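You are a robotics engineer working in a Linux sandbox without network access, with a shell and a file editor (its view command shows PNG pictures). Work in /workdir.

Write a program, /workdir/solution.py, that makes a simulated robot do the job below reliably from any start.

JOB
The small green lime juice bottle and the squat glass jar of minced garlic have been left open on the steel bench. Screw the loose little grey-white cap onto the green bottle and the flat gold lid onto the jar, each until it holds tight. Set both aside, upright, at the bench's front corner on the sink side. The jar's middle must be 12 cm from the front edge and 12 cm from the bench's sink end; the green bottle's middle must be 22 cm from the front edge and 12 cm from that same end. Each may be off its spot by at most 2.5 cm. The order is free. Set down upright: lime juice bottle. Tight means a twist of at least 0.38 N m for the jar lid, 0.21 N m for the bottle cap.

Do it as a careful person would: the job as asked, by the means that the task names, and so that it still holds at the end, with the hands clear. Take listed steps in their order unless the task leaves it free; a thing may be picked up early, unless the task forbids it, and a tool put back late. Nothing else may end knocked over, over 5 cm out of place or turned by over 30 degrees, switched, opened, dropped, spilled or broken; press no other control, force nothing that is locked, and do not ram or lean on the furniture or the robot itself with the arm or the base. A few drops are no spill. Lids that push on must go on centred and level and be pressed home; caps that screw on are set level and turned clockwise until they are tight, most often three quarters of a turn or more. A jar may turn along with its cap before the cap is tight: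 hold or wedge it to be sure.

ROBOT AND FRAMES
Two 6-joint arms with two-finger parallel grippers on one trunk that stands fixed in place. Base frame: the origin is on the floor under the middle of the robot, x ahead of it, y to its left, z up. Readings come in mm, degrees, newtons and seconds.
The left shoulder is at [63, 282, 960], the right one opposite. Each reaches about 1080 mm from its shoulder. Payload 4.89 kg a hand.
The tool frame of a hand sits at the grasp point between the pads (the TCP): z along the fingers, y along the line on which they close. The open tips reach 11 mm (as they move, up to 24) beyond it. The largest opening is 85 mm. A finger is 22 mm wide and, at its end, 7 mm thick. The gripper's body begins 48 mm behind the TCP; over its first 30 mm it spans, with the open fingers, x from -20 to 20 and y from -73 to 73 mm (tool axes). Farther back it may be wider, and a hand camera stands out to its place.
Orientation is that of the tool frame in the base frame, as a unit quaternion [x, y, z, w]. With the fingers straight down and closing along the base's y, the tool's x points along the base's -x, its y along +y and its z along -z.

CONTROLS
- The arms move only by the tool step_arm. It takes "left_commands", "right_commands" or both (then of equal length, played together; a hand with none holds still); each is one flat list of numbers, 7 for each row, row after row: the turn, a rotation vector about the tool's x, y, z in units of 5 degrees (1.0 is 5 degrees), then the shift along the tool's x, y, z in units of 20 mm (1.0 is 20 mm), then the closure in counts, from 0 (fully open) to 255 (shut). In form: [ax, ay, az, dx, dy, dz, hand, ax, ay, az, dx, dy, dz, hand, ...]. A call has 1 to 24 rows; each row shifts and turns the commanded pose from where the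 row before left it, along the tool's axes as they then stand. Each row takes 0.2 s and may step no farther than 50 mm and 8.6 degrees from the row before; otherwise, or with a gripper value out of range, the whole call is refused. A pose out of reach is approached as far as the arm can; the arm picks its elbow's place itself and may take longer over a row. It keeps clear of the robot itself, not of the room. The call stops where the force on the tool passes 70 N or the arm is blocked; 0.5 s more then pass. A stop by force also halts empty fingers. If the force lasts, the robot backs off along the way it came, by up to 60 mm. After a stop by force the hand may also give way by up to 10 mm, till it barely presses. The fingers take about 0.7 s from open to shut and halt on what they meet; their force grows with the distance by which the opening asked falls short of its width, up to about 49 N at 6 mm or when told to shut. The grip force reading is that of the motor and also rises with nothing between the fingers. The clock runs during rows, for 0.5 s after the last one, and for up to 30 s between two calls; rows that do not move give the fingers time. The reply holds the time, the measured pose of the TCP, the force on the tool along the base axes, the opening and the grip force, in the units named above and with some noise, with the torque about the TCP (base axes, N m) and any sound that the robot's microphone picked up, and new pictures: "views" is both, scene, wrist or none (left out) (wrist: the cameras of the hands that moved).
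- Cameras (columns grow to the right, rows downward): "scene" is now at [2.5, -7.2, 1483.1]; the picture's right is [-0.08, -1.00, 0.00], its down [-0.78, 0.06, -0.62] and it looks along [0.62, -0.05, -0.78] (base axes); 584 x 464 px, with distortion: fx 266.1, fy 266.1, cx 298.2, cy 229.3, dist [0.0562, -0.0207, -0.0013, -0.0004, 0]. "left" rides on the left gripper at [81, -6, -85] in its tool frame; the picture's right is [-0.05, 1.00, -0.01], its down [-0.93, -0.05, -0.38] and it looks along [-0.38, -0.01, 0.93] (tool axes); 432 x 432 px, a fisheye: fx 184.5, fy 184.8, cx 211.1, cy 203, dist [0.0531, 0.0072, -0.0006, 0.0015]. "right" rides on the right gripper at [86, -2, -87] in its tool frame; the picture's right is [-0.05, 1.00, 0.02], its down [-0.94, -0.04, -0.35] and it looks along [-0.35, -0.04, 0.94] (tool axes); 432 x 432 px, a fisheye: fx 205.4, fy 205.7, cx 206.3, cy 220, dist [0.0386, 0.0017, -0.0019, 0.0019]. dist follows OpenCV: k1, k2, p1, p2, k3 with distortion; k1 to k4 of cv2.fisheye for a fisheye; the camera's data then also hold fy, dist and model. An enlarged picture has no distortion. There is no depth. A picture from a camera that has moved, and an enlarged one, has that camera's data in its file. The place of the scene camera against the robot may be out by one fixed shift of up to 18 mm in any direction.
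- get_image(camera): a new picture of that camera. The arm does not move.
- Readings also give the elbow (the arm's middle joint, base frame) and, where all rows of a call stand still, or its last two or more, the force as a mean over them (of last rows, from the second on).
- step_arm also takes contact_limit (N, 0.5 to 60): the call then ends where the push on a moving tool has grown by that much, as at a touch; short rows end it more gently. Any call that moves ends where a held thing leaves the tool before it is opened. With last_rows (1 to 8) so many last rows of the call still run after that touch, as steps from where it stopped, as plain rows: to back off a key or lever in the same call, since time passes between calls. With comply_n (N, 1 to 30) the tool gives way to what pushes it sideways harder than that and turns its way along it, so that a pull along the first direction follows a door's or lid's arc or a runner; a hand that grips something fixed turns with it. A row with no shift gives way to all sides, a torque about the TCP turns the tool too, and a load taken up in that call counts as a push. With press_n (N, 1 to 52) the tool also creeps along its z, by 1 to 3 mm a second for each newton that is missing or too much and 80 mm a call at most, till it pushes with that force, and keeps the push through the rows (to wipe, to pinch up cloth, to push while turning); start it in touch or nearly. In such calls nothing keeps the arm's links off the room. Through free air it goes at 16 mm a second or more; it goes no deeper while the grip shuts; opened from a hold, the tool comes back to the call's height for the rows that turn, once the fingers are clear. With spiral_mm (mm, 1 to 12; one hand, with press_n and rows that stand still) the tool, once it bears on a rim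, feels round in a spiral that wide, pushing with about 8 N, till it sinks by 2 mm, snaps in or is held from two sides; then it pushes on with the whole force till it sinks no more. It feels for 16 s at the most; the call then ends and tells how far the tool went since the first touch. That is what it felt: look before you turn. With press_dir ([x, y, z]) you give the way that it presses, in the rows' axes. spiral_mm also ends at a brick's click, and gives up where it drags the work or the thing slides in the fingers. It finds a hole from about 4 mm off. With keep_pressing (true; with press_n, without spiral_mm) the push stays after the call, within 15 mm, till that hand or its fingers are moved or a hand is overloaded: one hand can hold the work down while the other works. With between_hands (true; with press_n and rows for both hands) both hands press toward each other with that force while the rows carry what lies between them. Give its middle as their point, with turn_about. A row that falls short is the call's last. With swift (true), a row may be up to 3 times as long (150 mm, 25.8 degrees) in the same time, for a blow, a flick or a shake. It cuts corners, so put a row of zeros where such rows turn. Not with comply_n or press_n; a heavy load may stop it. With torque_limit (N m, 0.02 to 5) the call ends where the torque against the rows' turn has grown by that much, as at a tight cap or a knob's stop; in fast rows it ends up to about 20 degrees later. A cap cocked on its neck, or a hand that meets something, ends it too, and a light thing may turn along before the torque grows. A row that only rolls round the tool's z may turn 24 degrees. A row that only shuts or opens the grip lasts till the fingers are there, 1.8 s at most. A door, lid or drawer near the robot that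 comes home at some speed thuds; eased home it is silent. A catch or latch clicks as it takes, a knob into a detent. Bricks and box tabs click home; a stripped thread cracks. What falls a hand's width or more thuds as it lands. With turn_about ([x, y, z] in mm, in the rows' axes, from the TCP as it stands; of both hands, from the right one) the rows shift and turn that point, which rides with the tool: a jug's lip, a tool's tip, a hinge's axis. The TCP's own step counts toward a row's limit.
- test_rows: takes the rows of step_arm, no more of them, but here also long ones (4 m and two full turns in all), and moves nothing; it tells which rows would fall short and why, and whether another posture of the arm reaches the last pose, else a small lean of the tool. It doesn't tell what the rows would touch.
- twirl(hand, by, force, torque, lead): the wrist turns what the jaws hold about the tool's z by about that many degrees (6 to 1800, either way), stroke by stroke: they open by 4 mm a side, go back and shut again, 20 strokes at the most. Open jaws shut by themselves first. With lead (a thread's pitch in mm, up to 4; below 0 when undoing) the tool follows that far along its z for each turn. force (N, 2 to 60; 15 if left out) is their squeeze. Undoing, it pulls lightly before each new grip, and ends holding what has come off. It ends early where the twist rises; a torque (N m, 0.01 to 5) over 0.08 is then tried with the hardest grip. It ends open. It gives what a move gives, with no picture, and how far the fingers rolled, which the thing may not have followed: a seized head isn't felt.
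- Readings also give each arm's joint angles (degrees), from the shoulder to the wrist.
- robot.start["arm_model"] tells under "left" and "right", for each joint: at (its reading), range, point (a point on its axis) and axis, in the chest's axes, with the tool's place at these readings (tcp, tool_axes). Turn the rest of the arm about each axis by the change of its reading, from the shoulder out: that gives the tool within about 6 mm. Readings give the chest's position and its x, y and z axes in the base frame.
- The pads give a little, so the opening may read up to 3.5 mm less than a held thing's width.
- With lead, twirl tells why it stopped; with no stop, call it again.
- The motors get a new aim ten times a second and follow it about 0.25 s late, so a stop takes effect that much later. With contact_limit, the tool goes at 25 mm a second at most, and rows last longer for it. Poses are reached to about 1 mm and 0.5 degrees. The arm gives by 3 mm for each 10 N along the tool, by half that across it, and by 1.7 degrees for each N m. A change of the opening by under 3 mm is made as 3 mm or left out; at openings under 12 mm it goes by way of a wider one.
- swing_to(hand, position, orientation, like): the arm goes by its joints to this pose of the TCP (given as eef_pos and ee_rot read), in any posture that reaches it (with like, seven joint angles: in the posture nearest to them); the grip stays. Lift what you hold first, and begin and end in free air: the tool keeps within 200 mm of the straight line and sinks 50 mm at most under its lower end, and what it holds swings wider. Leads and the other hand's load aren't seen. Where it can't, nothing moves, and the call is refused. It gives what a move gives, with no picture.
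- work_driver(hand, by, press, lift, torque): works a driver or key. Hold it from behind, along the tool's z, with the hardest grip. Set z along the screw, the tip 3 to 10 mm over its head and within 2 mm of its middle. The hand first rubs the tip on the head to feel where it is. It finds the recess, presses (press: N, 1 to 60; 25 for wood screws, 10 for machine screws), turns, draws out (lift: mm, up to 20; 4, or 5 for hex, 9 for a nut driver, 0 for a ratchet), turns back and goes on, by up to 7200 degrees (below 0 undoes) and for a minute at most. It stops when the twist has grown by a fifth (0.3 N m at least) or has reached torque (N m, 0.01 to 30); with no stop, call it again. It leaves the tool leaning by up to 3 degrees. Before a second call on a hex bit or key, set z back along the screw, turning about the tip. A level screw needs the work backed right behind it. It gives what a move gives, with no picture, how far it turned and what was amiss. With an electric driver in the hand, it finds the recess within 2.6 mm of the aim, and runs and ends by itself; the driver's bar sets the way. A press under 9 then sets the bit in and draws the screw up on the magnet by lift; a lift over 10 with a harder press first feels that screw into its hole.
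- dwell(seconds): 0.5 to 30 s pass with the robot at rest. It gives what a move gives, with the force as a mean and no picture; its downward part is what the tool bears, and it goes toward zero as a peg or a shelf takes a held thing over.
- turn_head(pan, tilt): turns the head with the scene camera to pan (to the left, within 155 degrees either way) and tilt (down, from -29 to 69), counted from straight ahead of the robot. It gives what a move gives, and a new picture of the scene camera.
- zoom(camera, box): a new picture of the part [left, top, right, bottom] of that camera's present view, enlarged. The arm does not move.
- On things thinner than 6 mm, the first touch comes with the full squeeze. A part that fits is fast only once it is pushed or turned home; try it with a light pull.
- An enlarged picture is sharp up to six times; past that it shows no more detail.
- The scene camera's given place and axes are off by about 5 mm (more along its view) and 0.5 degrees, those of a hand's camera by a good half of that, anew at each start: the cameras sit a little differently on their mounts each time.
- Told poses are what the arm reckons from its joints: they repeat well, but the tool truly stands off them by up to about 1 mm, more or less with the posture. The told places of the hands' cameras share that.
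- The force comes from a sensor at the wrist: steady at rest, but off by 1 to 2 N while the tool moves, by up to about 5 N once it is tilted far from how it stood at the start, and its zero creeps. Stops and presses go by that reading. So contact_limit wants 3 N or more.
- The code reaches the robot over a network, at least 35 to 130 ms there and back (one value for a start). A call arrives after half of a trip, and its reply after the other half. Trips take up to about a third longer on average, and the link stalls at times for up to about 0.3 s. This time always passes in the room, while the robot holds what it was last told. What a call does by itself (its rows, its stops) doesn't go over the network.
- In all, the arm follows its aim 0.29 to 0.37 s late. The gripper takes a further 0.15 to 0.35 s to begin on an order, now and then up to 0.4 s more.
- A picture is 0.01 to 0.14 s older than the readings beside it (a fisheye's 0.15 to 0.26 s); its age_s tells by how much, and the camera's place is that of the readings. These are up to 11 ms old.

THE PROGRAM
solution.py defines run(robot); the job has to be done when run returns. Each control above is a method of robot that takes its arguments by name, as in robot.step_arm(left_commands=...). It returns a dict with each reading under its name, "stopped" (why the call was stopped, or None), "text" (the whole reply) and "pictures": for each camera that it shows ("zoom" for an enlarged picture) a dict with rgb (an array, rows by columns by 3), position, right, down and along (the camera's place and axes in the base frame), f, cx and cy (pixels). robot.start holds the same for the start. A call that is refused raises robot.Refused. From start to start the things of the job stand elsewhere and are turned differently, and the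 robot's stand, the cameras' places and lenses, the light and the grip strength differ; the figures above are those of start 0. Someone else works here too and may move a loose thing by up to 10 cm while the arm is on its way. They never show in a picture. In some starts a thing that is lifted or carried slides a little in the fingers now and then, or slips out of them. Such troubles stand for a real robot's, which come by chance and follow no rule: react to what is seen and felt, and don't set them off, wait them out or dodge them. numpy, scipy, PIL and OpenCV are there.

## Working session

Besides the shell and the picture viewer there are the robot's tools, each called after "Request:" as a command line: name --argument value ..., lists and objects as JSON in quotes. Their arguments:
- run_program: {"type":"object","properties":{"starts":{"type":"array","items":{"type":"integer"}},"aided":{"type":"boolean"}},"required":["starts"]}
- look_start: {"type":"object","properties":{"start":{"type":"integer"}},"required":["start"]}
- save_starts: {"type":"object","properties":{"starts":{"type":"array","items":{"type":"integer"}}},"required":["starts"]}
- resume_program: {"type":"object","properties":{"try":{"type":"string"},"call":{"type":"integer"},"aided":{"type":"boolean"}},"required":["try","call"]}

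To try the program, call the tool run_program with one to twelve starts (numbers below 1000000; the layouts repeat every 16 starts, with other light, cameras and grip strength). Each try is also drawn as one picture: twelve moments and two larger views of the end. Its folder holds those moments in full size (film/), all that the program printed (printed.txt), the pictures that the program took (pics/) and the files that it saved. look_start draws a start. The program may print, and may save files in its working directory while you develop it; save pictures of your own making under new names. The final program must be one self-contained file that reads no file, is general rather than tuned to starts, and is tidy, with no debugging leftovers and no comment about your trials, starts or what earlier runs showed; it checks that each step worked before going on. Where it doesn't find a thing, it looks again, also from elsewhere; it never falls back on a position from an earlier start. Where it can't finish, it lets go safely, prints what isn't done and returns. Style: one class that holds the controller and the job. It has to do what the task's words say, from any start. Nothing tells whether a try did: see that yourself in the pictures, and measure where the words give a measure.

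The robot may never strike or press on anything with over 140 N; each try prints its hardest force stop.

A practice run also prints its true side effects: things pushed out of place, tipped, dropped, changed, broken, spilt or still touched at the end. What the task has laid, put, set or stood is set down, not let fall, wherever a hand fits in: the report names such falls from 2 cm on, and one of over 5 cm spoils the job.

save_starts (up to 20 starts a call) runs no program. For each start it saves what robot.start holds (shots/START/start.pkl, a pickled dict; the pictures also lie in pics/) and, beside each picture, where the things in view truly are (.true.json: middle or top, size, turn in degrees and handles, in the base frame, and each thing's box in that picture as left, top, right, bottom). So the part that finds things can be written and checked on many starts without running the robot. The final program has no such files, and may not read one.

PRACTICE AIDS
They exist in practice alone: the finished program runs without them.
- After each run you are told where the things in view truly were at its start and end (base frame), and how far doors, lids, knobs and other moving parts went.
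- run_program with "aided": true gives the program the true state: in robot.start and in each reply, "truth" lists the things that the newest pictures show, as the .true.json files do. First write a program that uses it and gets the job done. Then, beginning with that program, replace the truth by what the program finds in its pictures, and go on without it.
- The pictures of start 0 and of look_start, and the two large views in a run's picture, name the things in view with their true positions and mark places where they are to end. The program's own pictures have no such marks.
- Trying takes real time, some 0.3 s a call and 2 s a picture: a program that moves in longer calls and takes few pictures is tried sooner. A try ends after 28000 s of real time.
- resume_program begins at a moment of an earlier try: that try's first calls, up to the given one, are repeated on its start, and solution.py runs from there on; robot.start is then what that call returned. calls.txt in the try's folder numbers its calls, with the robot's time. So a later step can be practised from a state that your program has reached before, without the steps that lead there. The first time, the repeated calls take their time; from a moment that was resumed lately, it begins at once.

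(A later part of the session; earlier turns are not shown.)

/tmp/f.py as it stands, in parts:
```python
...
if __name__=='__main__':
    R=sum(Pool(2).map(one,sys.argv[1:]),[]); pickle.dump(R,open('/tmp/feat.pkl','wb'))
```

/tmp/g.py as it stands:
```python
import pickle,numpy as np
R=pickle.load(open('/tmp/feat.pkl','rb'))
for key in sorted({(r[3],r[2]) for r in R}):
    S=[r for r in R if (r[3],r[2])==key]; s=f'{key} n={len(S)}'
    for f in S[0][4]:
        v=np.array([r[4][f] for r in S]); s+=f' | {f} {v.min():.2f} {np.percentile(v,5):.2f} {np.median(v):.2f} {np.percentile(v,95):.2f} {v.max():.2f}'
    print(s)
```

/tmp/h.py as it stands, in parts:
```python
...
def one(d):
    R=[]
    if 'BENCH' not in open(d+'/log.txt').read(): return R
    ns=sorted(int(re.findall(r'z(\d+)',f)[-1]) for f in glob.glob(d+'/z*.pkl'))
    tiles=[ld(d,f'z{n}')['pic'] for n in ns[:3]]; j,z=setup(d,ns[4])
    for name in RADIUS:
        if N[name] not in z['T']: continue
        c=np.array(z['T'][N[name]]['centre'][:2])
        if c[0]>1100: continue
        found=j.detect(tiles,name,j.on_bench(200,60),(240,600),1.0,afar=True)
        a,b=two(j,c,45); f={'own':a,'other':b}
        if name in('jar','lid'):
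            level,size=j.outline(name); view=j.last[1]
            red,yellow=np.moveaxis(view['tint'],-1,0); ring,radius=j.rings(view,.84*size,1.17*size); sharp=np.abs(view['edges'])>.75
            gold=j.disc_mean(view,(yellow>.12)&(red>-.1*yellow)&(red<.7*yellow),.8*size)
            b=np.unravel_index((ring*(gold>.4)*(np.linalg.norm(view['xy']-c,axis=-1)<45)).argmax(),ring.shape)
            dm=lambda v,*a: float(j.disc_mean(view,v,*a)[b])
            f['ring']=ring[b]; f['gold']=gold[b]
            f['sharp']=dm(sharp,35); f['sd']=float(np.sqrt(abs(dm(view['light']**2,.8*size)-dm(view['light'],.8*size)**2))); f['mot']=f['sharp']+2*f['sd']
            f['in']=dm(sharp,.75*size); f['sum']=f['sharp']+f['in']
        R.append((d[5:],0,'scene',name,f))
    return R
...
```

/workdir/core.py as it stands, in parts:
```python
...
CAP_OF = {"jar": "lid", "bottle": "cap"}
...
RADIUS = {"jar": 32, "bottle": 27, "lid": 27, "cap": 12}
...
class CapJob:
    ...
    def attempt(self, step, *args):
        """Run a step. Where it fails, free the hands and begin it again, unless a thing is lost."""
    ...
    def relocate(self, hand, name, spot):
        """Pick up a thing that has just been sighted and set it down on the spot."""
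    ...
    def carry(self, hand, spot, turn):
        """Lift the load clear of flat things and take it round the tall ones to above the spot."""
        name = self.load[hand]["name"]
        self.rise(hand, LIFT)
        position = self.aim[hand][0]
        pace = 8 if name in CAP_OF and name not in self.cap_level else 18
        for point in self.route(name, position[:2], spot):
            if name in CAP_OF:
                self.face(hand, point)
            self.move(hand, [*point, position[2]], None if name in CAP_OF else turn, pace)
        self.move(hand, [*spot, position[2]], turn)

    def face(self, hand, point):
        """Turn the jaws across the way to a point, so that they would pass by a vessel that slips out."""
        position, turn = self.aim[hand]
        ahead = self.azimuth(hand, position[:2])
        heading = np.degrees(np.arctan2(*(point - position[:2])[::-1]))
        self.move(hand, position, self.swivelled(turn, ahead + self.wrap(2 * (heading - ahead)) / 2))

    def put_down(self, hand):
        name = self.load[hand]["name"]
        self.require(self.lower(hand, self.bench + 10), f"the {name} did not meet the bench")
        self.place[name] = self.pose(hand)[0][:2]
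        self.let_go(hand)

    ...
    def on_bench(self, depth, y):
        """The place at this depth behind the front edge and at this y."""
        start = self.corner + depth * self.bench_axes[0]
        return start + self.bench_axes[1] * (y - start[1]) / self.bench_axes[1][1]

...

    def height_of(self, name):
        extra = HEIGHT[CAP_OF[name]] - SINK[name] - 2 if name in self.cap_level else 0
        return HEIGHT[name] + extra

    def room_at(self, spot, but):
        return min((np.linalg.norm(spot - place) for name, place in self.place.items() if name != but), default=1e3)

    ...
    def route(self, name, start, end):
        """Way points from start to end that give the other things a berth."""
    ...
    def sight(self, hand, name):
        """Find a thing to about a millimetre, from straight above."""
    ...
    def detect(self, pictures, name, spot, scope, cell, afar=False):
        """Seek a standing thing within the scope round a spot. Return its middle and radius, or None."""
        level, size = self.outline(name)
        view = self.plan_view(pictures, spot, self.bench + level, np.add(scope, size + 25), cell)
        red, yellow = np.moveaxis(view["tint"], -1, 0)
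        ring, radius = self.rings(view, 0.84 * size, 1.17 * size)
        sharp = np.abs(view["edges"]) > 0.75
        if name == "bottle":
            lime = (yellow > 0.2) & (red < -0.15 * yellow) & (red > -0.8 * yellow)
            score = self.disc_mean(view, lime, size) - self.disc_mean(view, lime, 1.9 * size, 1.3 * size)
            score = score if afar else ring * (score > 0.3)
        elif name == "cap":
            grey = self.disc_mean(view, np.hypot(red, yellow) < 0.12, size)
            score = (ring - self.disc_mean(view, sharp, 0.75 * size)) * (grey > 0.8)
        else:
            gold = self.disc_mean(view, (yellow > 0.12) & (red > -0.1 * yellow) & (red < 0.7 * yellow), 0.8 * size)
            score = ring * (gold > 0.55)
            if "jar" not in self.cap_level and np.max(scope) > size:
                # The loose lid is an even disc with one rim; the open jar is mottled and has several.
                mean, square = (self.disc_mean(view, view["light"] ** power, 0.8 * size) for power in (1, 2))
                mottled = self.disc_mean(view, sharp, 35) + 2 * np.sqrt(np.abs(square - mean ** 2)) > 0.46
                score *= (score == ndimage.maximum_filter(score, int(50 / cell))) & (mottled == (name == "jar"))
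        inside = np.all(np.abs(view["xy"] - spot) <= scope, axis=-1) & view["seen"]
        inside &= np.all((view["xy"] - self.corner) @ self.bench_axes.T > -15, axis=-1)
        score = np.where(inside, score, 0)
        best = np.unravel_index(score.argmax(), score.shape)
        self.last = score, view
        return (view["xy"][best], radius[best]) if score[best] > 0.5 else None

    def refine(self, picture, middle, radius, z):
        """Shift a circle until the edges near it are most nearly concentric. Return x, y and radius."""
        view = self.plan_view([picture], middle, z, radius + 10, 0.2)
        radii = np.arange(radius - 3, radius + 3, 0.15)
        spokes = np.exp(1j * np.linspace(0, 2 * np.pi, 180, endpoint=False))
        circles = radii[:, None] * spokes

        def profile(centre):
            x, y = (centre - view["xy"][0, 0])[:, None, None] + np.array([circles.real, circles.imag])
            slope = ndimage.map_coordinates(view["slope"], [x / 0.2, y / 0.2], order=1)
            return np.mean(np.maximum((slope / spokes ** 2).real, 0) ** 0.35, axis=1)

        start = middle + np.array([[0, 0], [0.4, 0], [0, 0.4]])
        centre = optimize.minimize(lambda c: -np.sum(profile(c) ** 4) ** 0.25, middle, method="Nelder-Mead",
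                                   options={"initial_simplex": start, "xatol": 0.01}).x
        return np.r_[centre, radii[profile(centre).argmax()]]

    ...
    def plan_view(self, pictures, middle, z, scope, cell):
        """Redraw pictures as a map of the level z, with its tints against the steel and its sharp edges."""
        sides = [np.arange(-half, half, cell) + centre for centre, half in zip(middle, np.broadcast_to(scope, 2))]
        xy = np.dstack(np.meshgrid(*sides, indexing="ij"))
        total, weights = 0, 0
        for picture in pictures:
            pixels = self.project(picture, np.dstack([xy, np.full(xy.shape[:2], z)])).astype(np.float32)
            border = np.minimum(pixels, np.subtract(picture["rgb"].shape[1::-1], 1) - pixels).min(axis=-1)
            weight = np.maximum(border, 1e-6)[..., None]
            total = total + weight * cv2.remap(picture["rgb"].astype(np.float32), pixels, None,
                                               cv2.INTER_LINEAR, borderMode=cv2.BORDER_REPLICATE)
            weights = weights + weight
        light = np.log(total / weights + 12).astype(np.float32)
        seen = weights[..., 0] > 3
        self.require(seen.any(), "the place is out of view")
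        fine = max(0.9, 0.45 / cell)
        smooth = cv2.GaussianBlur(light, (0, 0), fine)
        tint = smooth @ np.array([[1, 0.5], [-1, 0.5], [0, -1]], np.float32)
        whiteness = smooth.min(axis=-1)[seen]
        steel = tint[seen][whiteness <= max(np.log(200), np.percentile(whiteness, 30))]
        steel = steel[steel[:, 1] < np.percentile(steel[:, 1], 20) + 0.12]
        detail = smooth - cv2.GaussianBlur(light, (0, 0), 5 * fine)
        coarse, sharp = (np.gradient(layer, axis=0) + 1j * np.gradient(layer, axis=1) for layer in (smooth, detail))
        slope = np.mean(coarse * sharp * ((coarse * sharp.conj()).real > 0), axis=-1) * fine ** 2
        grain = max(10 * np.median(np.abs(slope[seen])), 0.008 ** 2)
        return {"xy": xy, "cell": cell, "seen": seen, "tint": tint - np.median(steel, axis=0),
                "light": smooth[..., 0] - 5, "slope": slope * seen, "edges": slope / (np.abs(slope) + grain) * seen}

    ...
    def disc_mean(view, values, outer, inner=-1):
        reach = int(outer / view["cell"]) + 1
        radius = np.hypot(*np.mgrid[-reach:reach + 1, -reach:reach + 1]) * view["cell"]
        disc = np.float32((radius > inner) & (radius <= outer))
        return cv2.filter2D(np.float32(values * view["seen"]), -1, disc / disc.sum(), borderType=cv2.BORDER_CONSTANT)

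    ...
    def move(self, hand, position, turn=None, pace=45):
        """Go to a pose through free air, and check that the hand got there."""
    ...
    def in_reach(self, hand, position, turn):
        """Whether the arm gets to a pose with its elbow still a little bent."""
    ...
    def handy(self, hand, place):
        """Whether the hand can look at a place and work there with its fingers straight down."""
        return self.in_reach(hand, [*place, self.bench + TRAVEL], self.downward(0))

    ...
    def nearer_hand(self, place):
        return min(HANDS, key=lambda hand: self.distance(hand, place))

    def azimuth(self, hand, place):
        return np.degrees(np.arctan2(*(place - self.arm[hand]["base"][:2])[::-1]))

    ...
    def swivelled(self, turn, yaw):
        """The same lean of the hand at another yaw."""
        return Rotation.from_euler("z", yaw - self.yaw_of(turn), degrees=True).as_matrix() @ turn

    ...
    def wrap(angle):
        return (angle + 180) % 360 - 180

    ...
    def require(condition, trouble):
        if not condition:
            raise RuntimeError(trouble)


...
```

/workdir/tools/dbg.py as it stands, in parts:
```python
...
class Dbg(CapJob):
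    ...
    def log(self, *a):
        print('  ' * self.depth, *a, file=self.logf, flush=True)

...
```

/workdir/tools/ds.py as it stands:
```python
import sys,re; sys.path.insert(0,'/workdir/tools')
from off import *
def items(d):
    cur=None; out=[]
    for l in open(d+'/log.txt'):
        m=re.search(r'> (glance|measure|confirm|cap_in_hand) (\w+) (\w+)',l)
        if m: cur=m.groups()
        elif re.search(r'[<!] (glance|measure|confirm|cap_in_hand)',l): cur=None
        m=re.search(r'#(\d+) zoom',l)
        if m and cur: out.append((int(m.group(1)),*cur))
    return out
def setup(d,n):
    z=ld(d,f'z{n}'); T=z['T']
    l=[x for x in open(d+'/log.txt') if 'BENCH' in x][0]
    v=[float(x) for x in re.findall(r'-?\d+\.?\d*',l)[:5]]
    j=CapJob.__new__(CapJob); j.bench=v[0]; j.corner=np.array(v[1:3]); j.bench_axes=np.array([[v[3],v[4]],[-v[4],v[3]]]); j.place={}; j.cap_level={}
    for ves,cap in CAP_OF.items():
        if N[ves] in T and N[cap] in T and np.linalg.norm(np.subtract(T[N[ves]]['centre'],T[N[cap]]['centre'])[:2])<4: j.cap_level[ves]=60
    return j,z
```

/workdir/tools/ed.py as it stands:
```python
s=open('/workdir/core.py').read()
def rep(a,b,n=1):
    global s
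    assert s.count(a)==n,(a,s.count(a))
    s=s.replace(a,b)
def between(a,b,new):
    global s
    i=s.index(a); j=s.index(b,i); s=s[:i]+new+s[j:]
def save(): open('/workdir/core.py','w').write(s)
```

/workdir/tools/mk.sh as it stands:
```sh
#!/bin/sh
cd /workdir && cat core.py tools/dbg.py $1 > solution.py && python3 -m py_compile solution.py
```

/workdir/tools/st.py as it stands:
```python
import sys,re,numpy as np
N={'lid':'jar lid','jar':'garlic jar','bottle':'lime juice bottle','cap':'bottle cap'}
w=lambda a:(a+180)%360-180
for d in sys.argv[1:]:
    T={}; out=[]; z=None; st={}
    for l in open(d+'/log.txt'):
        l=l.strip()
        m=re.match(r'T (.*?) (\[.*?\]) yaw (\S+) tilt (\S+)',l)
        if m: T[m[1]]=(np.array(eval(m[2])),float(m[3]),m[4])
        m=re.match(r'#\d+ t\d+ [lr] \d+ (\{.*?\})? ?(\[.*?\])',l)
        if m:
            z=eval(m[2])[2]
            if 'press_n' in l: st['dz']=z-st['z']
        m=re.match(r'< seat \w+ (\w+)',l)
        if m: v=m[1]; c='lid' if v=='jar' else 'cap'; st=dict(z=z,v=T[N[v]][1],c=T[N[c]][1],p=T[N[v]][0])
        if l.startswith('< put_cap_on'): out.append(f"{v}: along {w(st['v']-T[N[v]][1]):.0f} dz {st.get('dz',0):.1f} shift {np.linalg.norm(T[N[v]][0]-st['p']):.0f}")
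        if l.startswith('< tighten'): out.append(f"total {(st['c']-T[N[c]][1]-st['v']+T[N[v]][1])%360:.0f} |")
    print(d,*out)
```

View /tmp/v.png

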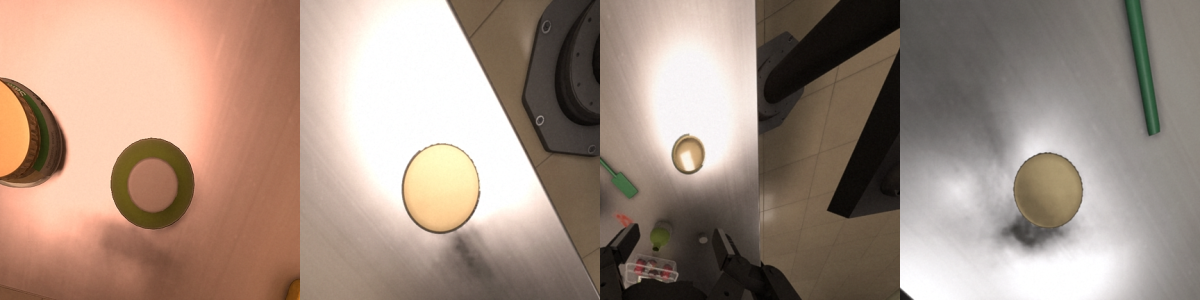

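```bash
cd /workdir && PYTHONPATH=tools python3 - <<'E'
from ed import *
between('''        if name == "bottle":
            lime''','''    def refine''','''        if name == "bottle":
            lime = (yellow > 0.2) & (red < -0.15 * yellow) & (red > -0.8 * yellow)
            blob = self.disc_mean(view, lime, size) - self.disc_mean(view, lime, 1.9 * size, 1.3 * size)
            score, fits = blob if askew else ring, blob > 0.3
        elif name == "cap":
            score = ring - self.disc_mean(view, sharp, 0.75 * size)
            fits = self.disc_mean(view, np.hypot(red, yellow) < 0.12, size) > 0.8
        else:
            gold = (yellow > 0.12) & (red > -0.1 * yellow) & (red < 0.7 * yellow)
            score, fits = ring, self.disc_mean(view, gold, 0.8 * size) > 0.5
            if "jar" not in self.cap_level and np.max(scope) > size:
                # The loose lid is an even disc with one rim; the open jar is mottled and has several.
                mottled = self.disc_mean(view, sharp, 35) + 2 * self.disc_mean(view, sharp, 0.75 * size) > 0.46
                fits &= (ring == ndimage.maximum_filter(ring * fits, int(50 / cell))) & (mottled == (name == "jar"))
        if np.max(scope) < 60:
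            # Glare falsifies the tints, so a clear circle just where the thing is expected is enough.
            fits |= (np.linalg.norm(view["xy"] - spot, axis=-1) < 18) & (score > 0.8)
        fits &= np.all(np.abs(view["xy"] - spot) <= scope, axis=-1) & view["seen"] & self.over_bench(view["xy"])
        score = np.where(fits, score, 0)
        best = np.unravel_index(score.argmax(), score.shape)
        self.last = score, view
        return (view["xy"][best], radius[best]) if score[best] > 0.5 else None

''')
import ed
ed.s=ed.s.replace('afar','askew')
rep('''        whiteness = smooth.min(axis=-1)[seen]
        steel = tint[seen][whiteness <= max(np.log(200), np.percentile(whiteness, 30))]
''','''        glare = smooth.max(axis=-1)[top]
        steel = tint[top][glare <= max(np.log(250), np.percentile(glare, 30))]
''')
rep('''        self.require(seen.any(), "the place is out of view")
''','''        top = seen & self.over_bench(xy)
        self.require(top.any(), "the place is out of view")
''')
rep('''    def height_of(self, name):''','''    def over_bench(self, places):
        return self.corner is None or np.all((places - self.corner) @ self.bench_axes.T > -15, axis=-1)

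    def height_of(self, name):''')
between('''    def face(self''','''    def put_down''','''    def face(self, hand, goal):
        """Turn the jaws across the way to the goal, so that they would pass by a vessel that slips out."""
        position, turn = self.aim[hand]
        ahead = self.azimuth(hand, position[:2])
        heading = np.degrees(np.arctan2(goal[1] - position[1], goal[0] - position[0]))
        turn = self.swivelled(turn, ahead + self.wrap(2 * (heading - ahead)) / 2)
        if self.in_reach(hand, position, turn) and self.in_reach(hand, goal, turn):
            self.move(hand, position, turn)

''')
between('''        position = self.aim[hand][0]
        pace = 8''','''    def face''','''        position = self.aim[hand][0]
        for point in self.route(name, position[:2], spot):
            goal = np.r_[point, position[2]]
            if name in CAP_OF:
                self.face(hand, goal)
                self.move(hand, goal, pace=15 if name in self.cap_level else 8)
            else:
                self.move(hand, goal, turn, pace=18)
        if name in CAP_OF:
            self.move(hand, goal, turn)

''')
save()
E
sed -i "s/f\['mot'\]=f\['sharp'\]+2\*f\['sd'\]/f['mot']=f['sharp']+2*dm(sharp,.75*size); del f['sd']/" /tmp/f.py /tmp/h.py; sed -i 's/afar/askew/' /tmp/h.py
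python3 /tmp/f.py runs/01[1256]_* && python3 /tmp/g.py | sed 's/ | in .*//' ; python3 /tmp/h.py runs/01[1256]_* && sed 's/feat.pkl/feat2.pkl/' /tmp/g.py | python3 - | sed 's/ | in .*//'
```

```text
('bottle', 'glance') n=92 | ring 0.91 0.93 0.98 0.99 0.99 | lime 0.60 0.63 0.74 0.83 0.84
('bottle', 'measure') n=184 | ring 0.88 0.94 0.98 0.99 0.99 | lime 0.60 0.63 0.75 0.84 0.85
('bottle+', 'confirm') n=142 | ring 0.53 0.58 0.65 0.70 0.72 | lime 0.57 0.58 0.68 0.74 0.76
('bottle+', 'glance') n=249 | ring 0.78 0.96 0.99 0.99 0.99 | lime 0.41 0.43 0.52 0.59 0.63
('cap', 'confirm') n=54 | ring 0.76 0.79 0.92 0.94 0.95 | grey 0.99 1.00 1.00 1.00 1.00 | score 0.73 0.78 0.89 0.93 0.95
('cap', 'glance') n=92 | ring 0.91 0.92 0.95 0.98 0.99 | grey 0.92 1.00 1.00 1.00 1.00 | score 0.79 0.85 0.93 0.98 0.98
('cap', 'measure') n=110 | ring 0.94 0.95 0.96 0.98 0.98 | grey 1.00 1.00 1.00 1.00 1.00 | score 0.87 0.92 0.96 0.98 0.98
('jar', 'glance') n=105 | ring 0.85 0.89 0.94 0.97 0.98 | gold 0.63 0.69 0.81 0.93 0.96 | sharp 0.35 0.36 0.43 0.49 0.54 | mot 0.55 0.65 0.84 1.04 1.36 | yel 0.14 0.19 0.25 0.30 0.34
('jar', 'measure') n=225 | ring 0.86 0.91 0.95 0.98 0.98 | gold 0.70 0.74 0.88 0.96 1.00 | sharp 0.22 0.27 0.35 0.42 0.47 | mot 0.23 0.43 0.63 0.78 0.86 | yel 0.19 0.22 0.29 0.34 0.40
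('jar+', 'confirm') n=132 | ring 0.69 0.75 0.90 0.95 0.96 | gold 1.00 1.00 1.00 1.00 1.00 | sharp 0.10 0.15 0.22 0.27 0.28 | mot 0.10 0.15 0.22 0.27 0.32 | yel 0.26 0.28 0.32 0.38 0.43
('jar+', 'glance') n=222 | ring 0.91 0.95 0.98 0.99 0.99 | gold 0.48 1.00 1.00 1.00 1.00 | sharp 0.16 0.18 0.21 0.25 0.27 | mot 0.16 0.18 0.21 0.25 0.29 | yel 0.19 0.26 0.31 0.36 0.39
('jar+', 'measure') n=62 | ring 0.96 0.97 0.99 1.00 1.00 | gold 1.00 1.00 1.00 1.00 1.00 | sharp 0.16 0.16 0.19 0.23 0.25 | mot 0.16 0.16 0.19 0.23 0.25 | yel 0.28 0.28 0.33 0.39 0.40
('lid', 'confirm') n=46 | ring 0.76 0.78 0.88 0.94 0.96 | gold 1.00 1.00 1.00 1.00 1.00 | sharp 0.10 0.13 0.17 0.20 0.21 | mot 0.10 0.13 0.17 0.21 0.22 | yel 0.27 0.29 0.33 0.39 0.41
('lid', 'glance') n=94 | ring 0.90 0.91 0.94 0.96 0.96 | gold 0.86 1.00 1.00 1.00 1.00 | sharp 0.13 0.15 0.21 0.25 0.26 | mot 0.13 0.15 0.21 0.25 0.26 | yel 0.25 0.28 0.32 0.38 0.41
('lid', 'measure') n=92 | ring 0.92 0.92 0.98 0.99 0.99 | gold 0.91 1.00 1.00 1.00 1.00 | sharp 0.12 0.13 0.16 0.19 0.21 | mot 0.12 0.13 0.16 0.19 0.21 | yel 0.23 0.27 0.34 0.39 0.42
('bottle', 'scene') n=41 | own 0.78 0.80 0.89 0.93 0.95 | other 0.00 0.31 0.53 0.66 0.75
('cap', 'scene') n=41 | own 0.86 0.87 0.91 0.96 0.96 | other 0.29 0.31 0.41 0.49 0.52
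('jar', 'scene') n=41 | own 0.69 0.79 0.84 0.92 0.94 | other 0.00 0.26 0.39 0.47 0.52 | ring 0.79 0.79 0.84 0.92 0.94 | gold 0.45 0.66 0.86 0.99 1.00 | sharp 0.41 0.42 0.53 0.64 0.69 | mot 0.55 0.67 1.08 1.33 1.51
('lid', 'scene') n=41 | own 0.70 0.72 0.86 0.90 0.92 | other 0.00 0.00 0.14 0.22 0.23 | ring 0.70 0.72 0.86 0.90 0.92 | gold 1.00 1.00 1.00 1.00 1.00 | sharp 0.17 0.18 0.29 0.37 0.38 | mot 0.17 0.18 0.29 0.37 0.38
```

```bash
cd /workdir && cat > /tmp/x.py <<'E'

def run(robot):
    j = Dbg(robot)
    j.attempt(j.find_bench)
    for name in RADIUS:
        j.attempt(j.find, name)
    for name, n in (('cap', 10), ('lid', 4)):
        home = j.place[name].copy()
        hand = j.nearer_hand(home)
        spots = [j.on_bench(d, y) for d in (100, 130, 160) for y in range(-300, 451, 20)]
        spots = [s for s in spots if j.handy(hand, s) and 150 < np.linalg.norm(s - home) < 330]
        away = max(spots, key=lambda s: min(j.room_at(s, name), 130) - 0.05 * abs(s[1]))
        for i in range(n):
            def step():
                j.sight(hand, name)
                j.relocate(hand, name, home if i % 2 else away)
            if not j.attempt(step):
                break
E
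tools/mk.sh /tmp/x.py
```

```text
(no output)
```

Request:
run_program --starts '[16,20,23,27,30,36]' --aided true

```text
start 16: the program ran to its end; ended at 459 s after 242 calls; force stops 0; side effects: none; picture: runs/020_start16/film.png
truly, at the start (base frame, mm): lime juice bottle middle [576.0, 268.0, 920.0], turned 132.0 degrees; garlic jar middle [741.0, 53.0, 899.0], turned -125.0 degrees; packing bench top [894.0, 429.0, 877.0], turned -86.0 degrees; bottle cap middle [615.0, 404.0, 888.0], turned -63.0 degrees; jar lid middle [666.0, -27.0, 882.0], turned -37.0 degrees; stirring paddle middle [818.0, 70.0, 881.0], turned -84.0 degrees
truly, at the end (base frame, mm): lime juice bottle middle [576.0, 268.0, 920.0], turned 132.0 degrees; garlic jar middle [741.0, 53.0, 899.0], turned -125.0 degrees; packing bench top [894.0, 429.0, 877.0], turned -86.0 degrees; jar lid middle [665.0, -24.0, 882.0], turned 160.0 degrees; stirring paddle middle [818.0, 70.0, 881.0], turned -84.0 degrees; watermelon middle [941.0, -59.0, 954.0], turned -86.0 degrees; top supply cabinet drawer middle [812.0, -68.0, 733.0], slid to 0.0 (shut 0.0, open 465.0); colander middle [967.0, 186.0, 938.0], turned -132.0 degrees; bottle cap middle [617.0, 405.0, 888.0], turned 159.0 degrees; sponge middle [1000.0, -248.0, 892.0]
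truly, parts that move: top supply cabinet drawer slides from 0 (shut) to 465 (open) mm: 0 at the start, 0 to 0 on the way, 0 at the end; second supply cabinet drawer slides from 0 (shut) to 465 (open) mm: 0 at the start, 0 to 0 on the way, 0 at the end; returned clamshell lid turns from 0 (shut) to 150 (open) degrees: -0 at the start, -0 to -0 on the way, -0 at the end; empty clamshell lid turns from 0 (shut) to 150 (open) degrees: -0 at the start, -0 to -0 on the way, -0 at the end

start 20: the program ran to its end; ended at 459 s after 255 calls; force stops 0; side effects: none; picture: runs/020_start20/film.png
truly, at the start (base frame, mm): lime juice bottle middle [650.0, 270.0, 946.0], turned -173.0 degrees; garlic jar middle [584.0, 86.0, 927.0], turned 70.0 degrees; packing bench top [905.0, 356.0, 904.0], turned -89.0 degrees; jar lid middle [623.0, -99.0, 909.0], turned -102.0 degrees; bottle cap middle [620.0, 338.0, 915.0], turned -136.0 degrees
truly, at the end (base frame, mm): lime juice bottle middle [650.0, 270.0, 946.0], turned -173.0 degrees; garlic jar middle [584.0, 86.0, 927.0], turned 70.0 degrees; packing bench top [905.0, 356.0, 904.0], turned -89.0 degrees; jar lid middle [623.0, -103.0, 909.0], turned -3.0 degrees; stirring paddle middle [790.0, -4.0, 908.0], turned -89.0 degrees; watermelon middle [923.0, -145.0, 983.0], turned -89.0 degrees; top supply cabinet drawer middle [791.0, -146.0, 757.0], slid to 0.0 (shut 0.0, open 475.0); sponge middle [890.0, -334.0, 920.0]; bottle cap middle [621.0, 334.0, 915.0], turned 125.0 degrees; colander middle [994.0, 86.0, 966.0], turned -29.0 degrees
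truly, parts that move: top supply cabinet drawer slides from 0 (shut) to 475 (open) mm: 0 at the start, 0 to 0 on the way, 0 at the end; second supply cabinet drawer slides from 0 (shut) to 475 (open) mm: 0 at the start, 0 to 0 on the way, 0 at the end; returned clamshell lid turns from 0 (shut) to 150 (open) degrees: -0 at the start, -0 to -0 on the way, -0 at the end; empty clamshell lid turns from 0 (shut) to 150 (open) degrees: -0 at the start, -0 to -0 on the way, -0 at the end
Trouble: the lid slipped out of the fingers

start 23: the program ran to its end; ended at 424 s after 231 calls; force stops 0; side effects: none; picture: runs/020_start23/film.png
truly, at the start (base frame, mm): lime juice bottle middle [600.0, 180.0, 933.0], turned 125.0 degrees; garlic jar middle [735.0, 131.0, 915.0], turned 90.0 degrees; packing bench top [973.0, 408.0, 891.0], turned -88.0 degrees; jar lid middle [721.0, -64.0, 897.0], turned -97.0 degrees; bottle cap middle [698.0, 388.0, 902.0], turned -58.0 degrees
truly, at the end (base frame, mm): lime juice bottle middle [600.0, 180.0, 933.0], turned 125.0 degrees; garlic jar middle [735.0, 131.0, 915.0], turned 90.0 degrees; packing bench top [973.0, 408.0, 891.0], turned -88.0 degrees; jar lid middle [721.0, -66.0, 897.0], turned 49.0 degrees; stirring paddle middle [853.0, 17.0, 896.0], turned -120.0 degrees; watermelon middle [1002.0, -92.0, 971.0], turned -88.0 degrees; top supply cabinet drawer middle [870.0, -96.0, 744.0], slid to 0.0 (shut 0.0, open 475.0); sponge middle [982.0, -344.0, 908.0]; bottle cap middle [700.0, 392.0, 902.0], turned -177.0 degrees
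truly, parts that move: top supply cabinet drawer slides from 0 (shut) to 475 (open) mm: 0 at the start, 0 to 0 on the way, 0 at the end; second supply cabinet drawer slides from 0 (shut) to 475 (open) mm: 0 at the start, 0 to 0 on the way, 0 at the end; returned clamshell lid turns from 0 (shut) to 150 (open) degrees: -0 at the start, -0 to -0 on the way, -0 at the end; empty clamshell lid turns from 0 (shut) to 150 (open) degrees: -0 at the start, -0 to -0 on the way, -0 at the end

start 27: the program ran to its end; ended at 457 s after 231 calls; force stops 0; side effects: none; picture: runs/020_start27/film.png
truly, at the start (base frame, mm): lime juice bottle middle [860.0, 235.0, 962.0], turned -46.0 degrees; garlic jar middle [786.0, -19.0, 942.0], turned -46.0 degrees; packing bench top [1008.0, 339.0, 917.0], turned -91.0 degrees; jar lid middle [709.0, -110.0, 923.0], turned -104.0 degrees; bottle cap middle [717.0, 333.0, 929.0], turned -91.0 degrees
truly, at the end (base frame, mm): lime juice bottle middle [860.0, 235.0, 962.0], turned -46.0 degrees; garlic jar middle [786.0, -19.0, 942.0], turned -46.0 degrees; packing bench top [1008.0, 339.0, 917.0], turned -91.0 degrees; jar lid middle [710.0, -112.0, 923.0], turned 171.0 degrees; stirring paddle middle [874.0, -44.0, 921.0], turned -113.0 degrees; watermelon middle [1010.0, -174.0, 998.0], turned -91.0 degrees; top supply cabinet drawer middle [875.0, -171.0, 766.0], slid to 0.0 (shut 0.0, open 487.0); sponge middle [1002.0, -355.0, 933.0]; bottle cap middle [714.0, 334.0, 929.0], turned -110.0 degrees
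truly, parts that move: top supply cabinet drawer slides from 0 (shut) to 487 (open) mm: 0 at the start, 0 to 0 on the way, 0 at the end; second supply cabinet drawer slides from 0 (shut) to 487 (open) mm: 0 at the start, 0 to 0 on the way, 0 at the end; returned clamshell lid turns from 0 (shut) to 150 (open) degrees: -0 at the start, -0 to -0 on the way, -0 at the end; empty clamshell lid turns from 0 (shut) to 150 (open) degrees: -0 at the start, -0 to -0 on the way, -0 at the end

start 30: the program ran to its end; ended at 472 s after 242 calls; force stops 0; side effects: none; picture: runs/020_start30/film.png
truly, at the start (base frame, mm): lime juice bottle middle [683.0, 136.0, 924.0], turned -152.0 degrees; garlic jar middle [631.0, 40.0, 904.0], turned -11.0 degrees; packing bench top [956.0, 325.0, 881.0], turned -88.0 degrees; bottle cap middle [676.0, 307.0, 892.0], turned -83.0 degrees; jar lid middle [694.0, -125.0, 886.0], turned -122.0 degrees
truly, at the end (base frame, mm): lime juice bottle middle [683.0, 136.0, 924.0], turned -152.0 degrees; garlic jar middle [631.0, 40.0, 904.0], turned -11.0 degrees; packing bench top [956.0, 325.0, 881.0], turned -88.0 degrees; jar lid middle [691.0, -131.0, 886.0], turned 59.0 degrees; stirring paddle middle [815.0, -57.0, 885.0], turned -80.0 degrees; watermelon middle [982.0, -161.0, 958.0], turned -88.0 degrees; top supply cabinet drawer middle [854.0, -165.0, 738.0], slid to 0.0 (shut 0.0, open 462.0); sponge middle [903.0, -378.0, 897.0]; colander middle [974.0, 143.0, 942.0], turned -79.0 degrees; bottle cap middle [675.0, 309.0, 892.0], turned -121.0 degrees
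truly, parts that move: top supply cabinet drawer slides from 0 (shut) to 462 (open) mm: 0 at the start, 0 to 0 on the way, 0 at the end; second supply cabinet drawer slides from 0 (shut) to 462 (open) mm: 0 at the start, 0 to 0 on the way, 0 at the end; returned clamshell lid turns from 0 (shut) to 150 (open) degrees: -0 at the start, -0 to -0 on the way, -0 at the end; empty clamshell lid turns from 0 (shut) to 150 (open) degrees: -0 at the start, -0 to -0 on the way, -0 at the end

start 36: the program ran to its end; ended at 434 s after 242 calls; force stops 0; side effects: none; picture: runs/020_start36/film.png
truly, at the start (base frame, mm): lime juice bottle middle [650.0, 271.0, 946.0], turned -173.0 degrees; garlic jar middle [584.0, 86.0, 927.0], turned 70.0 degrees; packing bench top [905.0, 356.0, 904.0], turned -89.0 degrees; bottle cap middle [620.0, 338.0, 915.0], turned -136.0 degrees; jar lid middle [623.0, -99.0, 909.0], turned -102.0 degrees; returned clamshell lid middle [835.0, 412.0, 969.0], turned to -0.0 degrees (shut 0.0, open 150.0); mouldy strawberry middle [815.0, 389.0, 921.0], turned -157.0 degrees; strawberry middle [838.0, 364.0, 923.0], turned 26.0 degrees; strawberry middle [796.0, 450.0, 923.0], turned 27.0 degrees; stirring paddle middle [790.0, -3.0, 908.0], turned -89.0 degrees; returned clamshell middle [835.0, 412.0, 928.0], turned -63.0 degrees
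truly, at the end (base frame, mm): lime juice bottle middle [650.0, 271.0, 946.0], turned -173.0 degrees; garlic jar middle [584.0, 86.0, 927.0], turned 70.0 degrees; packing bench top [905.0, 356.0, 904.0], turned -89.0 degrees; jar lid middle [625.0, -95.0, 909.0], turned 89.0 degrees; stirring paddle middle [790.0, -3.0, 908.0], turned -89.0 degrees; watermelon middle [923.0, -145.0, 983.0], turned -89.0 degrees; top supply cabinet drawer middle [791.0, -146.0, 757.0], slid to 0.0 (shut 0.0, open 475.0); sponge middle [890.0, -334.0, 920.0]; bottle cap middle [618.0, 332.0, 915.0], turned -165.0 degrees; colander middle [994.0, 87.0, 966.0], turned -29.0 degrees
truly, parts that move: returned clamshell lid turns from 0 (shut) to 150 (open) degrees: -0 at the start, -0 to -0 on the way, -0 at the end; top supply cabinet drawer slides from 0 (shut) to 475 (open) mm: 0 at the start, 0 to 0 on the way, 0 at the end; second supply cabinet drawer slides from 0 (shut) to 475 (open) mm: 0 at the start, 0 to 0 on the way, 0 at the end; empty clamshell lid turns from 0 (shut) to 150 (open) degrees: -0 at the start, -0 to -0 on the way, -0 at the end
```

```bash
cd /workdir && python3 tools/st.py runs/016_* 2>&1 | cut -c6-; for s in 29 31 33 36; do grep '< twist' runs/016_start$s/log.txt | awk '{printf "%s ", $4}'; echo; done; tools/mk.sh
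```

```text
016_start21 jar: along 1 dz -2.8 shift 0 total 270 | bottle: along 3 dz -2.0 shift 1 total 270 |
016_start28 jar: along 2 dz -2.2 shift 2 total 270 | bottle: along 0 dz -2.2 shift 0 total 270 |
016_start29 jar: along 1 dz -2.1 shift 1 total 271 | bottle: along 3 dz -2.4 shift 0 total 271 |
016_start30 jar: along 3 dz -2.2 shift 0 total 271 | bottle: along 0 dz -2.3 shift 1
016_start31 jar: along 3 dz -2.3 shift 1 total 271 | bottle: along 0 dz -2.4 shift 1 total 270 |
016_start32 jar: along 1 dz -2.1 shift 1 total 271 | bottle: along 0 dz -2.5 shift 0 total 270 |
016_start33 jar: along 175 dz -2.5 shift 1 total 270 | bottle: along 2 dz -2.6 shift 0 total 270 |
016_start34 jar: along 1 dz -2.2 shift 1 total 271 | bottle: along 1 dz -2.2 shift 1 total 270 |
016_start35 jar: along 3 dz -2.4 shift 0 total 270 | bottle: along 0 dz -2.3 shift 0 total 270 |
016_start36 jar: along 1 dz -2.6 shift 2 total 270 | bottle: along 0 dz -2.2 shift 1 total 270 |
016_start37 jar: along 2 dz -1.7 shift 2 total 270 | bottle: along 0 dz -2.5 shift 1 total 271 |
016_start38 jar: along 0 dz -2.4 shift 1 total 271 | bottle: along 2 dz -2.3 shift 0 total 270 |
-0.02 0.18 0.32 0.53 0.65 -0.01 0.11 0.23 0.24 0.25 0.24 0.25 0.27 0.28 0.29 0.29 0.3 0.29 0.29 0.29 0.29 0.28 0.28 0.4 
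0.01 0.1 0.25 0.64 0.01 0.12 0.28 0.34 0.34 0.36 0.34 0.42 0.43 0.47 0.49 0.51 0.53 0.55 
0.01 0.11 0.32 0.38 0.39 0.42 0.43 0.43 0.47 0.48 0.46 0.51 0.51 0.54 0.53 0.56 0.58 0.58 0.56 0.58 0.57 0.56 0.56 0.56 0.58 0.71 -0.01 0.22 0.33 
0.03 0.05 0.25 0.46 0.63 0.64 0.69 0.7 0.75 0.77 0.76 0.71 0.69 0.65 0.6 0.57 0.56 0.55 0.49 0.47 0.41 0.38 0.29 0.27 0.25 0.21 0.22 0.17 0.27 0.35 0.46 0.55 0.66 0.03 0.23 0.35 0.44 
```

```bash
cd /workdir && python3 - <<'E'
import re
for d,k in (('016_start36',0),('016_start33',0),('016_start31',1),('016_start29',1)):
    L=open(f'runs/{d}/log.txt').read().split('\n')
    idx=[i for i,l in enumerate(L) if '< hold' in l][k]; print('==',d)
    out=[]
    for l in L[idx:]:
        if '> end_hold' in l: break
        if 'torque_limit' in l: out.append('\n'+re.sub(' +',' ',l)[:230]+'\n')
        elif 'dwell' in l:
            m=re.findall(r"\('(\w)', \[(.*?)\], \[(.*?)\]\)",l); out.append('('+' '.join(f"{h}:Fz{F.split(',')[2]},Mz{M.split(',')[2]}".replace(' ','') for h,F,M in m[:1])+')')
        elif ' T ' in l: out.append(re.sub(r' *T (\w+ )*(\w+) (\[.*?\]) yaw (\S+) tilt (\d+).*',r'\2@\4',l))
    print(' '.join(out))
E
```

```text
== 016_start36
(l:Fz0.2,Mz0.03) 
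 #103 t200 l 24 {'torque_limit': 0.38} [549.0, 0.3, 964.7] yaw -16.7 F [0.0, 0.0, -0.6] M [0.03, -0.03, 0.02] w 56.1 
 lid@-150.0 
 #104 t205 l 24 {'torque_limit': 0.38} [549.3, -0.1, 964.2] yaw -42.7 F [-0.3, 0.0, -0.3] M [0.02, -0.04, 0.01] w 56.1 stopped in row 20 (left hand): the torque grew by the amount asked; the commanded pose is 
 lid@-176.0 (l:Fz-0.3,Mz0.05) (l:Fz0.4,Mz0.25) (l:Fz0.1,Mz0.46) (l:Fz-0.1,Mz0.63) (l:Fz-0.1,Mz0.64) (l:Fz0.1,Mz0.69) (l:Fz-0.1,Mz0.7) (l:Fz-0.2,Mz0.75) (l:Fz-0.2,Mz0.77) (l:Fz-0.2,Mz0.76) jar@89.0 lid@-179.0 (l:Fz0.0,Mz0.71) (l:Fz0.2,Mz0.69) lid@179.0 (l:Fz0.1,Mz0.65) jar@87.0 lid@179.0 (l:Fz0.2,Mz0.6) (l:Fz-0.1,Mz0.57) (l:Fz0.2,Mz0.56) jar@84.0 (l:Fz0.2,Mz0.55) lid@176.0 (l:Fz-0.3,Mz0.49) (l:Fz0.0,Mz0.47) jar@82.0 lid@174.0 (l:Fz0.3,Mz0.41) (l:Fz0.4,Mz0.38) (l:Fz0.1,Mz0.29) jar@80.0 lid@172.0 (l:Fz0.4,Mz0.27) (l:Fz0.2,Mz0.25) (l:Fz0.0,Mz0.21) (l:Fz0.2,Mz0.22) jar@76.0 lid@169.0 (l:Fz0.1,Mz0.17) (l:Fz0.0,Mz0.27) (l:Fz-0.1,Mz0.35) (l:Fz-0.1,Mz0.46) (l:Fz0.0,Mz0.55) (l:Fz-0.1,Mz0.66) lid@168.0
== 016_start33
(l:Fz0.5,Mz0.01) jar@123.0 lid@19.0 
 #124 t255 l 24 {'torque_limit': 0.38} [622.9, -1.7, 932.0] yaw 11.9 F [0.1, -0.6, -0.2] M [0.01, -0.01, -0.02] w 50.8 stopped in row 9 (left hand): the torque grew by the amount asked; the commanded pose is n 
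 lid@8.0 (l:Fz-0.4,Mz0.11) (l:Fz-0.3,Mz0.32) (l:Fz-0.2,Mz0.38) (l:Fz-0.3,Mz0.39) (l:Fz-0.2,Mz0.42) (l:Fz-0.1,Mz0.43) (l:Fz0.1,Mz0.43) (l:Fz-0.4,Mz0.47) (l:Fz-0.4,Mz0.48) (l:Fz0.0,Mz0.46) jar@122.0 (l:Fz-0.5,Mz0.51) jar@122.0 (l:Fz-0.4,Mz0.51) jar@122.0 (l:Fz-0.3,Mz0.54) jar@122.0 (l:Fz0.2,Mz0.53) jar@122.0 lid@-1.0 (l:Fz-0.4,Mz0.56) (l:Fz-0.4,Mz0.58) lid@-2.0 (l:Fz-0.3,Mz0.58) lid@-3.0 (l:Fz0.3,Mz0.56) lid@-3.0 (l:Fz0.1,Mz0.58) lid@-5.0 (l:Fz-0.5,Mz0.57) lid@-5.0 (l:Fz0.0,Mz0.56) (l:Fz0.0,Mz0.56) lid@-6.0 (l:Fz-0.1,Mz0.56) lid@-7.0 lid@-8.0 (l:Fz0.2,Mz0.58) (l:Fz0.2,Mz0.71) jar@123.0 lid@-6.0
== 016_start31
(l:Fz-0.6,Mz0.01) 
 #205 t390 l 24 {'torque_limit': 0.21} [624.7, -0.9, 1000.6] yaw -12.7 F [-0.4, -0.2, 0.3] M [0.05, -0.1, 0.02] w 25.2 
 cap@8.0 
 #206 t395 l 24 {'torque_limit': 0.21} [624.7, -1.0, 1000.3] yaw -37.3 F [-1.1, -0.8, -0.4] M [0.09, -0.14, 0.0] w 25.2 stopped in row 19 (left hand): the torque grew by the amount asked; the commanded pose is 
 cap@-16.0 (l:Fz-0.2,Mz0.12) (l:Fz0.1,Mz0.28) (l:Fz0.0,Mz0.34) (l:Fz-0.5,Mz0.34) (l:Fz0.0,Mz0.36) (l:Fz0.2,Mz0.34) (l:Fz0.4,Mz0.42) (l:Fz0.2,Mz0.43) (l:Fz-0.2,Mz0.47) (l:Fz-0.2,Mz0.49) (l:Fz-0.6,Mz0.51) (l:Fz-0.8,Mz0.53) (l:Fz-0.4,Mz0.55) cap@-16.0
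== 016_start29
cap@-130.0 (l:Fz1.1,Mz-0.01) 
 #210 t375 l 24 {'torque_limit': 0.21} [613.2, -1.2, 971.2] yaw -13.1 F [-0.2, 0.1, 1.0] M [0.03, -0.01, 0.03] w 22.9 
 cap@-165.0 
 #211 t379 l 24 {'torque_limit': 0.21} [613.2, -1.1, 970.8] yaw -31.7 F [-0.9, 0.2, 0.9] M [-0.03, -0.13, 0.06] w 22.9 stopped in row 14 (left hand): the torque grew by the amount asked; the commanded pose is 
 cap@176.0 (l:Fz1.0,Mz0.11) (l:Fz1.1,Mz0.23) (l:Fz0.9,Mz0.24) (l:Fz0.8,Mz0.25) (l:Fz0.8,Mz0.24) (l:Fz1.3,Mz0.25) (l:Fz1.1,Mz0.27) (l:Fz1.0,Mz0.28) (l:Fz1.2,Mz0.29) (l:Fz1.2,Mz0.29) (l:Fz1.4,Mz0.3) (l:Fz1.3,Mz0.29) (l:Fz1.2,Mz0.29) (l:Fz1.2,Mz0.29) (l:Fz1.3,Mz0.29) (l:Fz1.0,Mz0.28) (l:Fz0.9,Mz0.28) bottle@-140.0 cap@164.0 (l:Fz1.0,Mz0.4) cap@164.0 bottle@-139.0 cap@166.0 bottle@-139.0 cap@166.0
```

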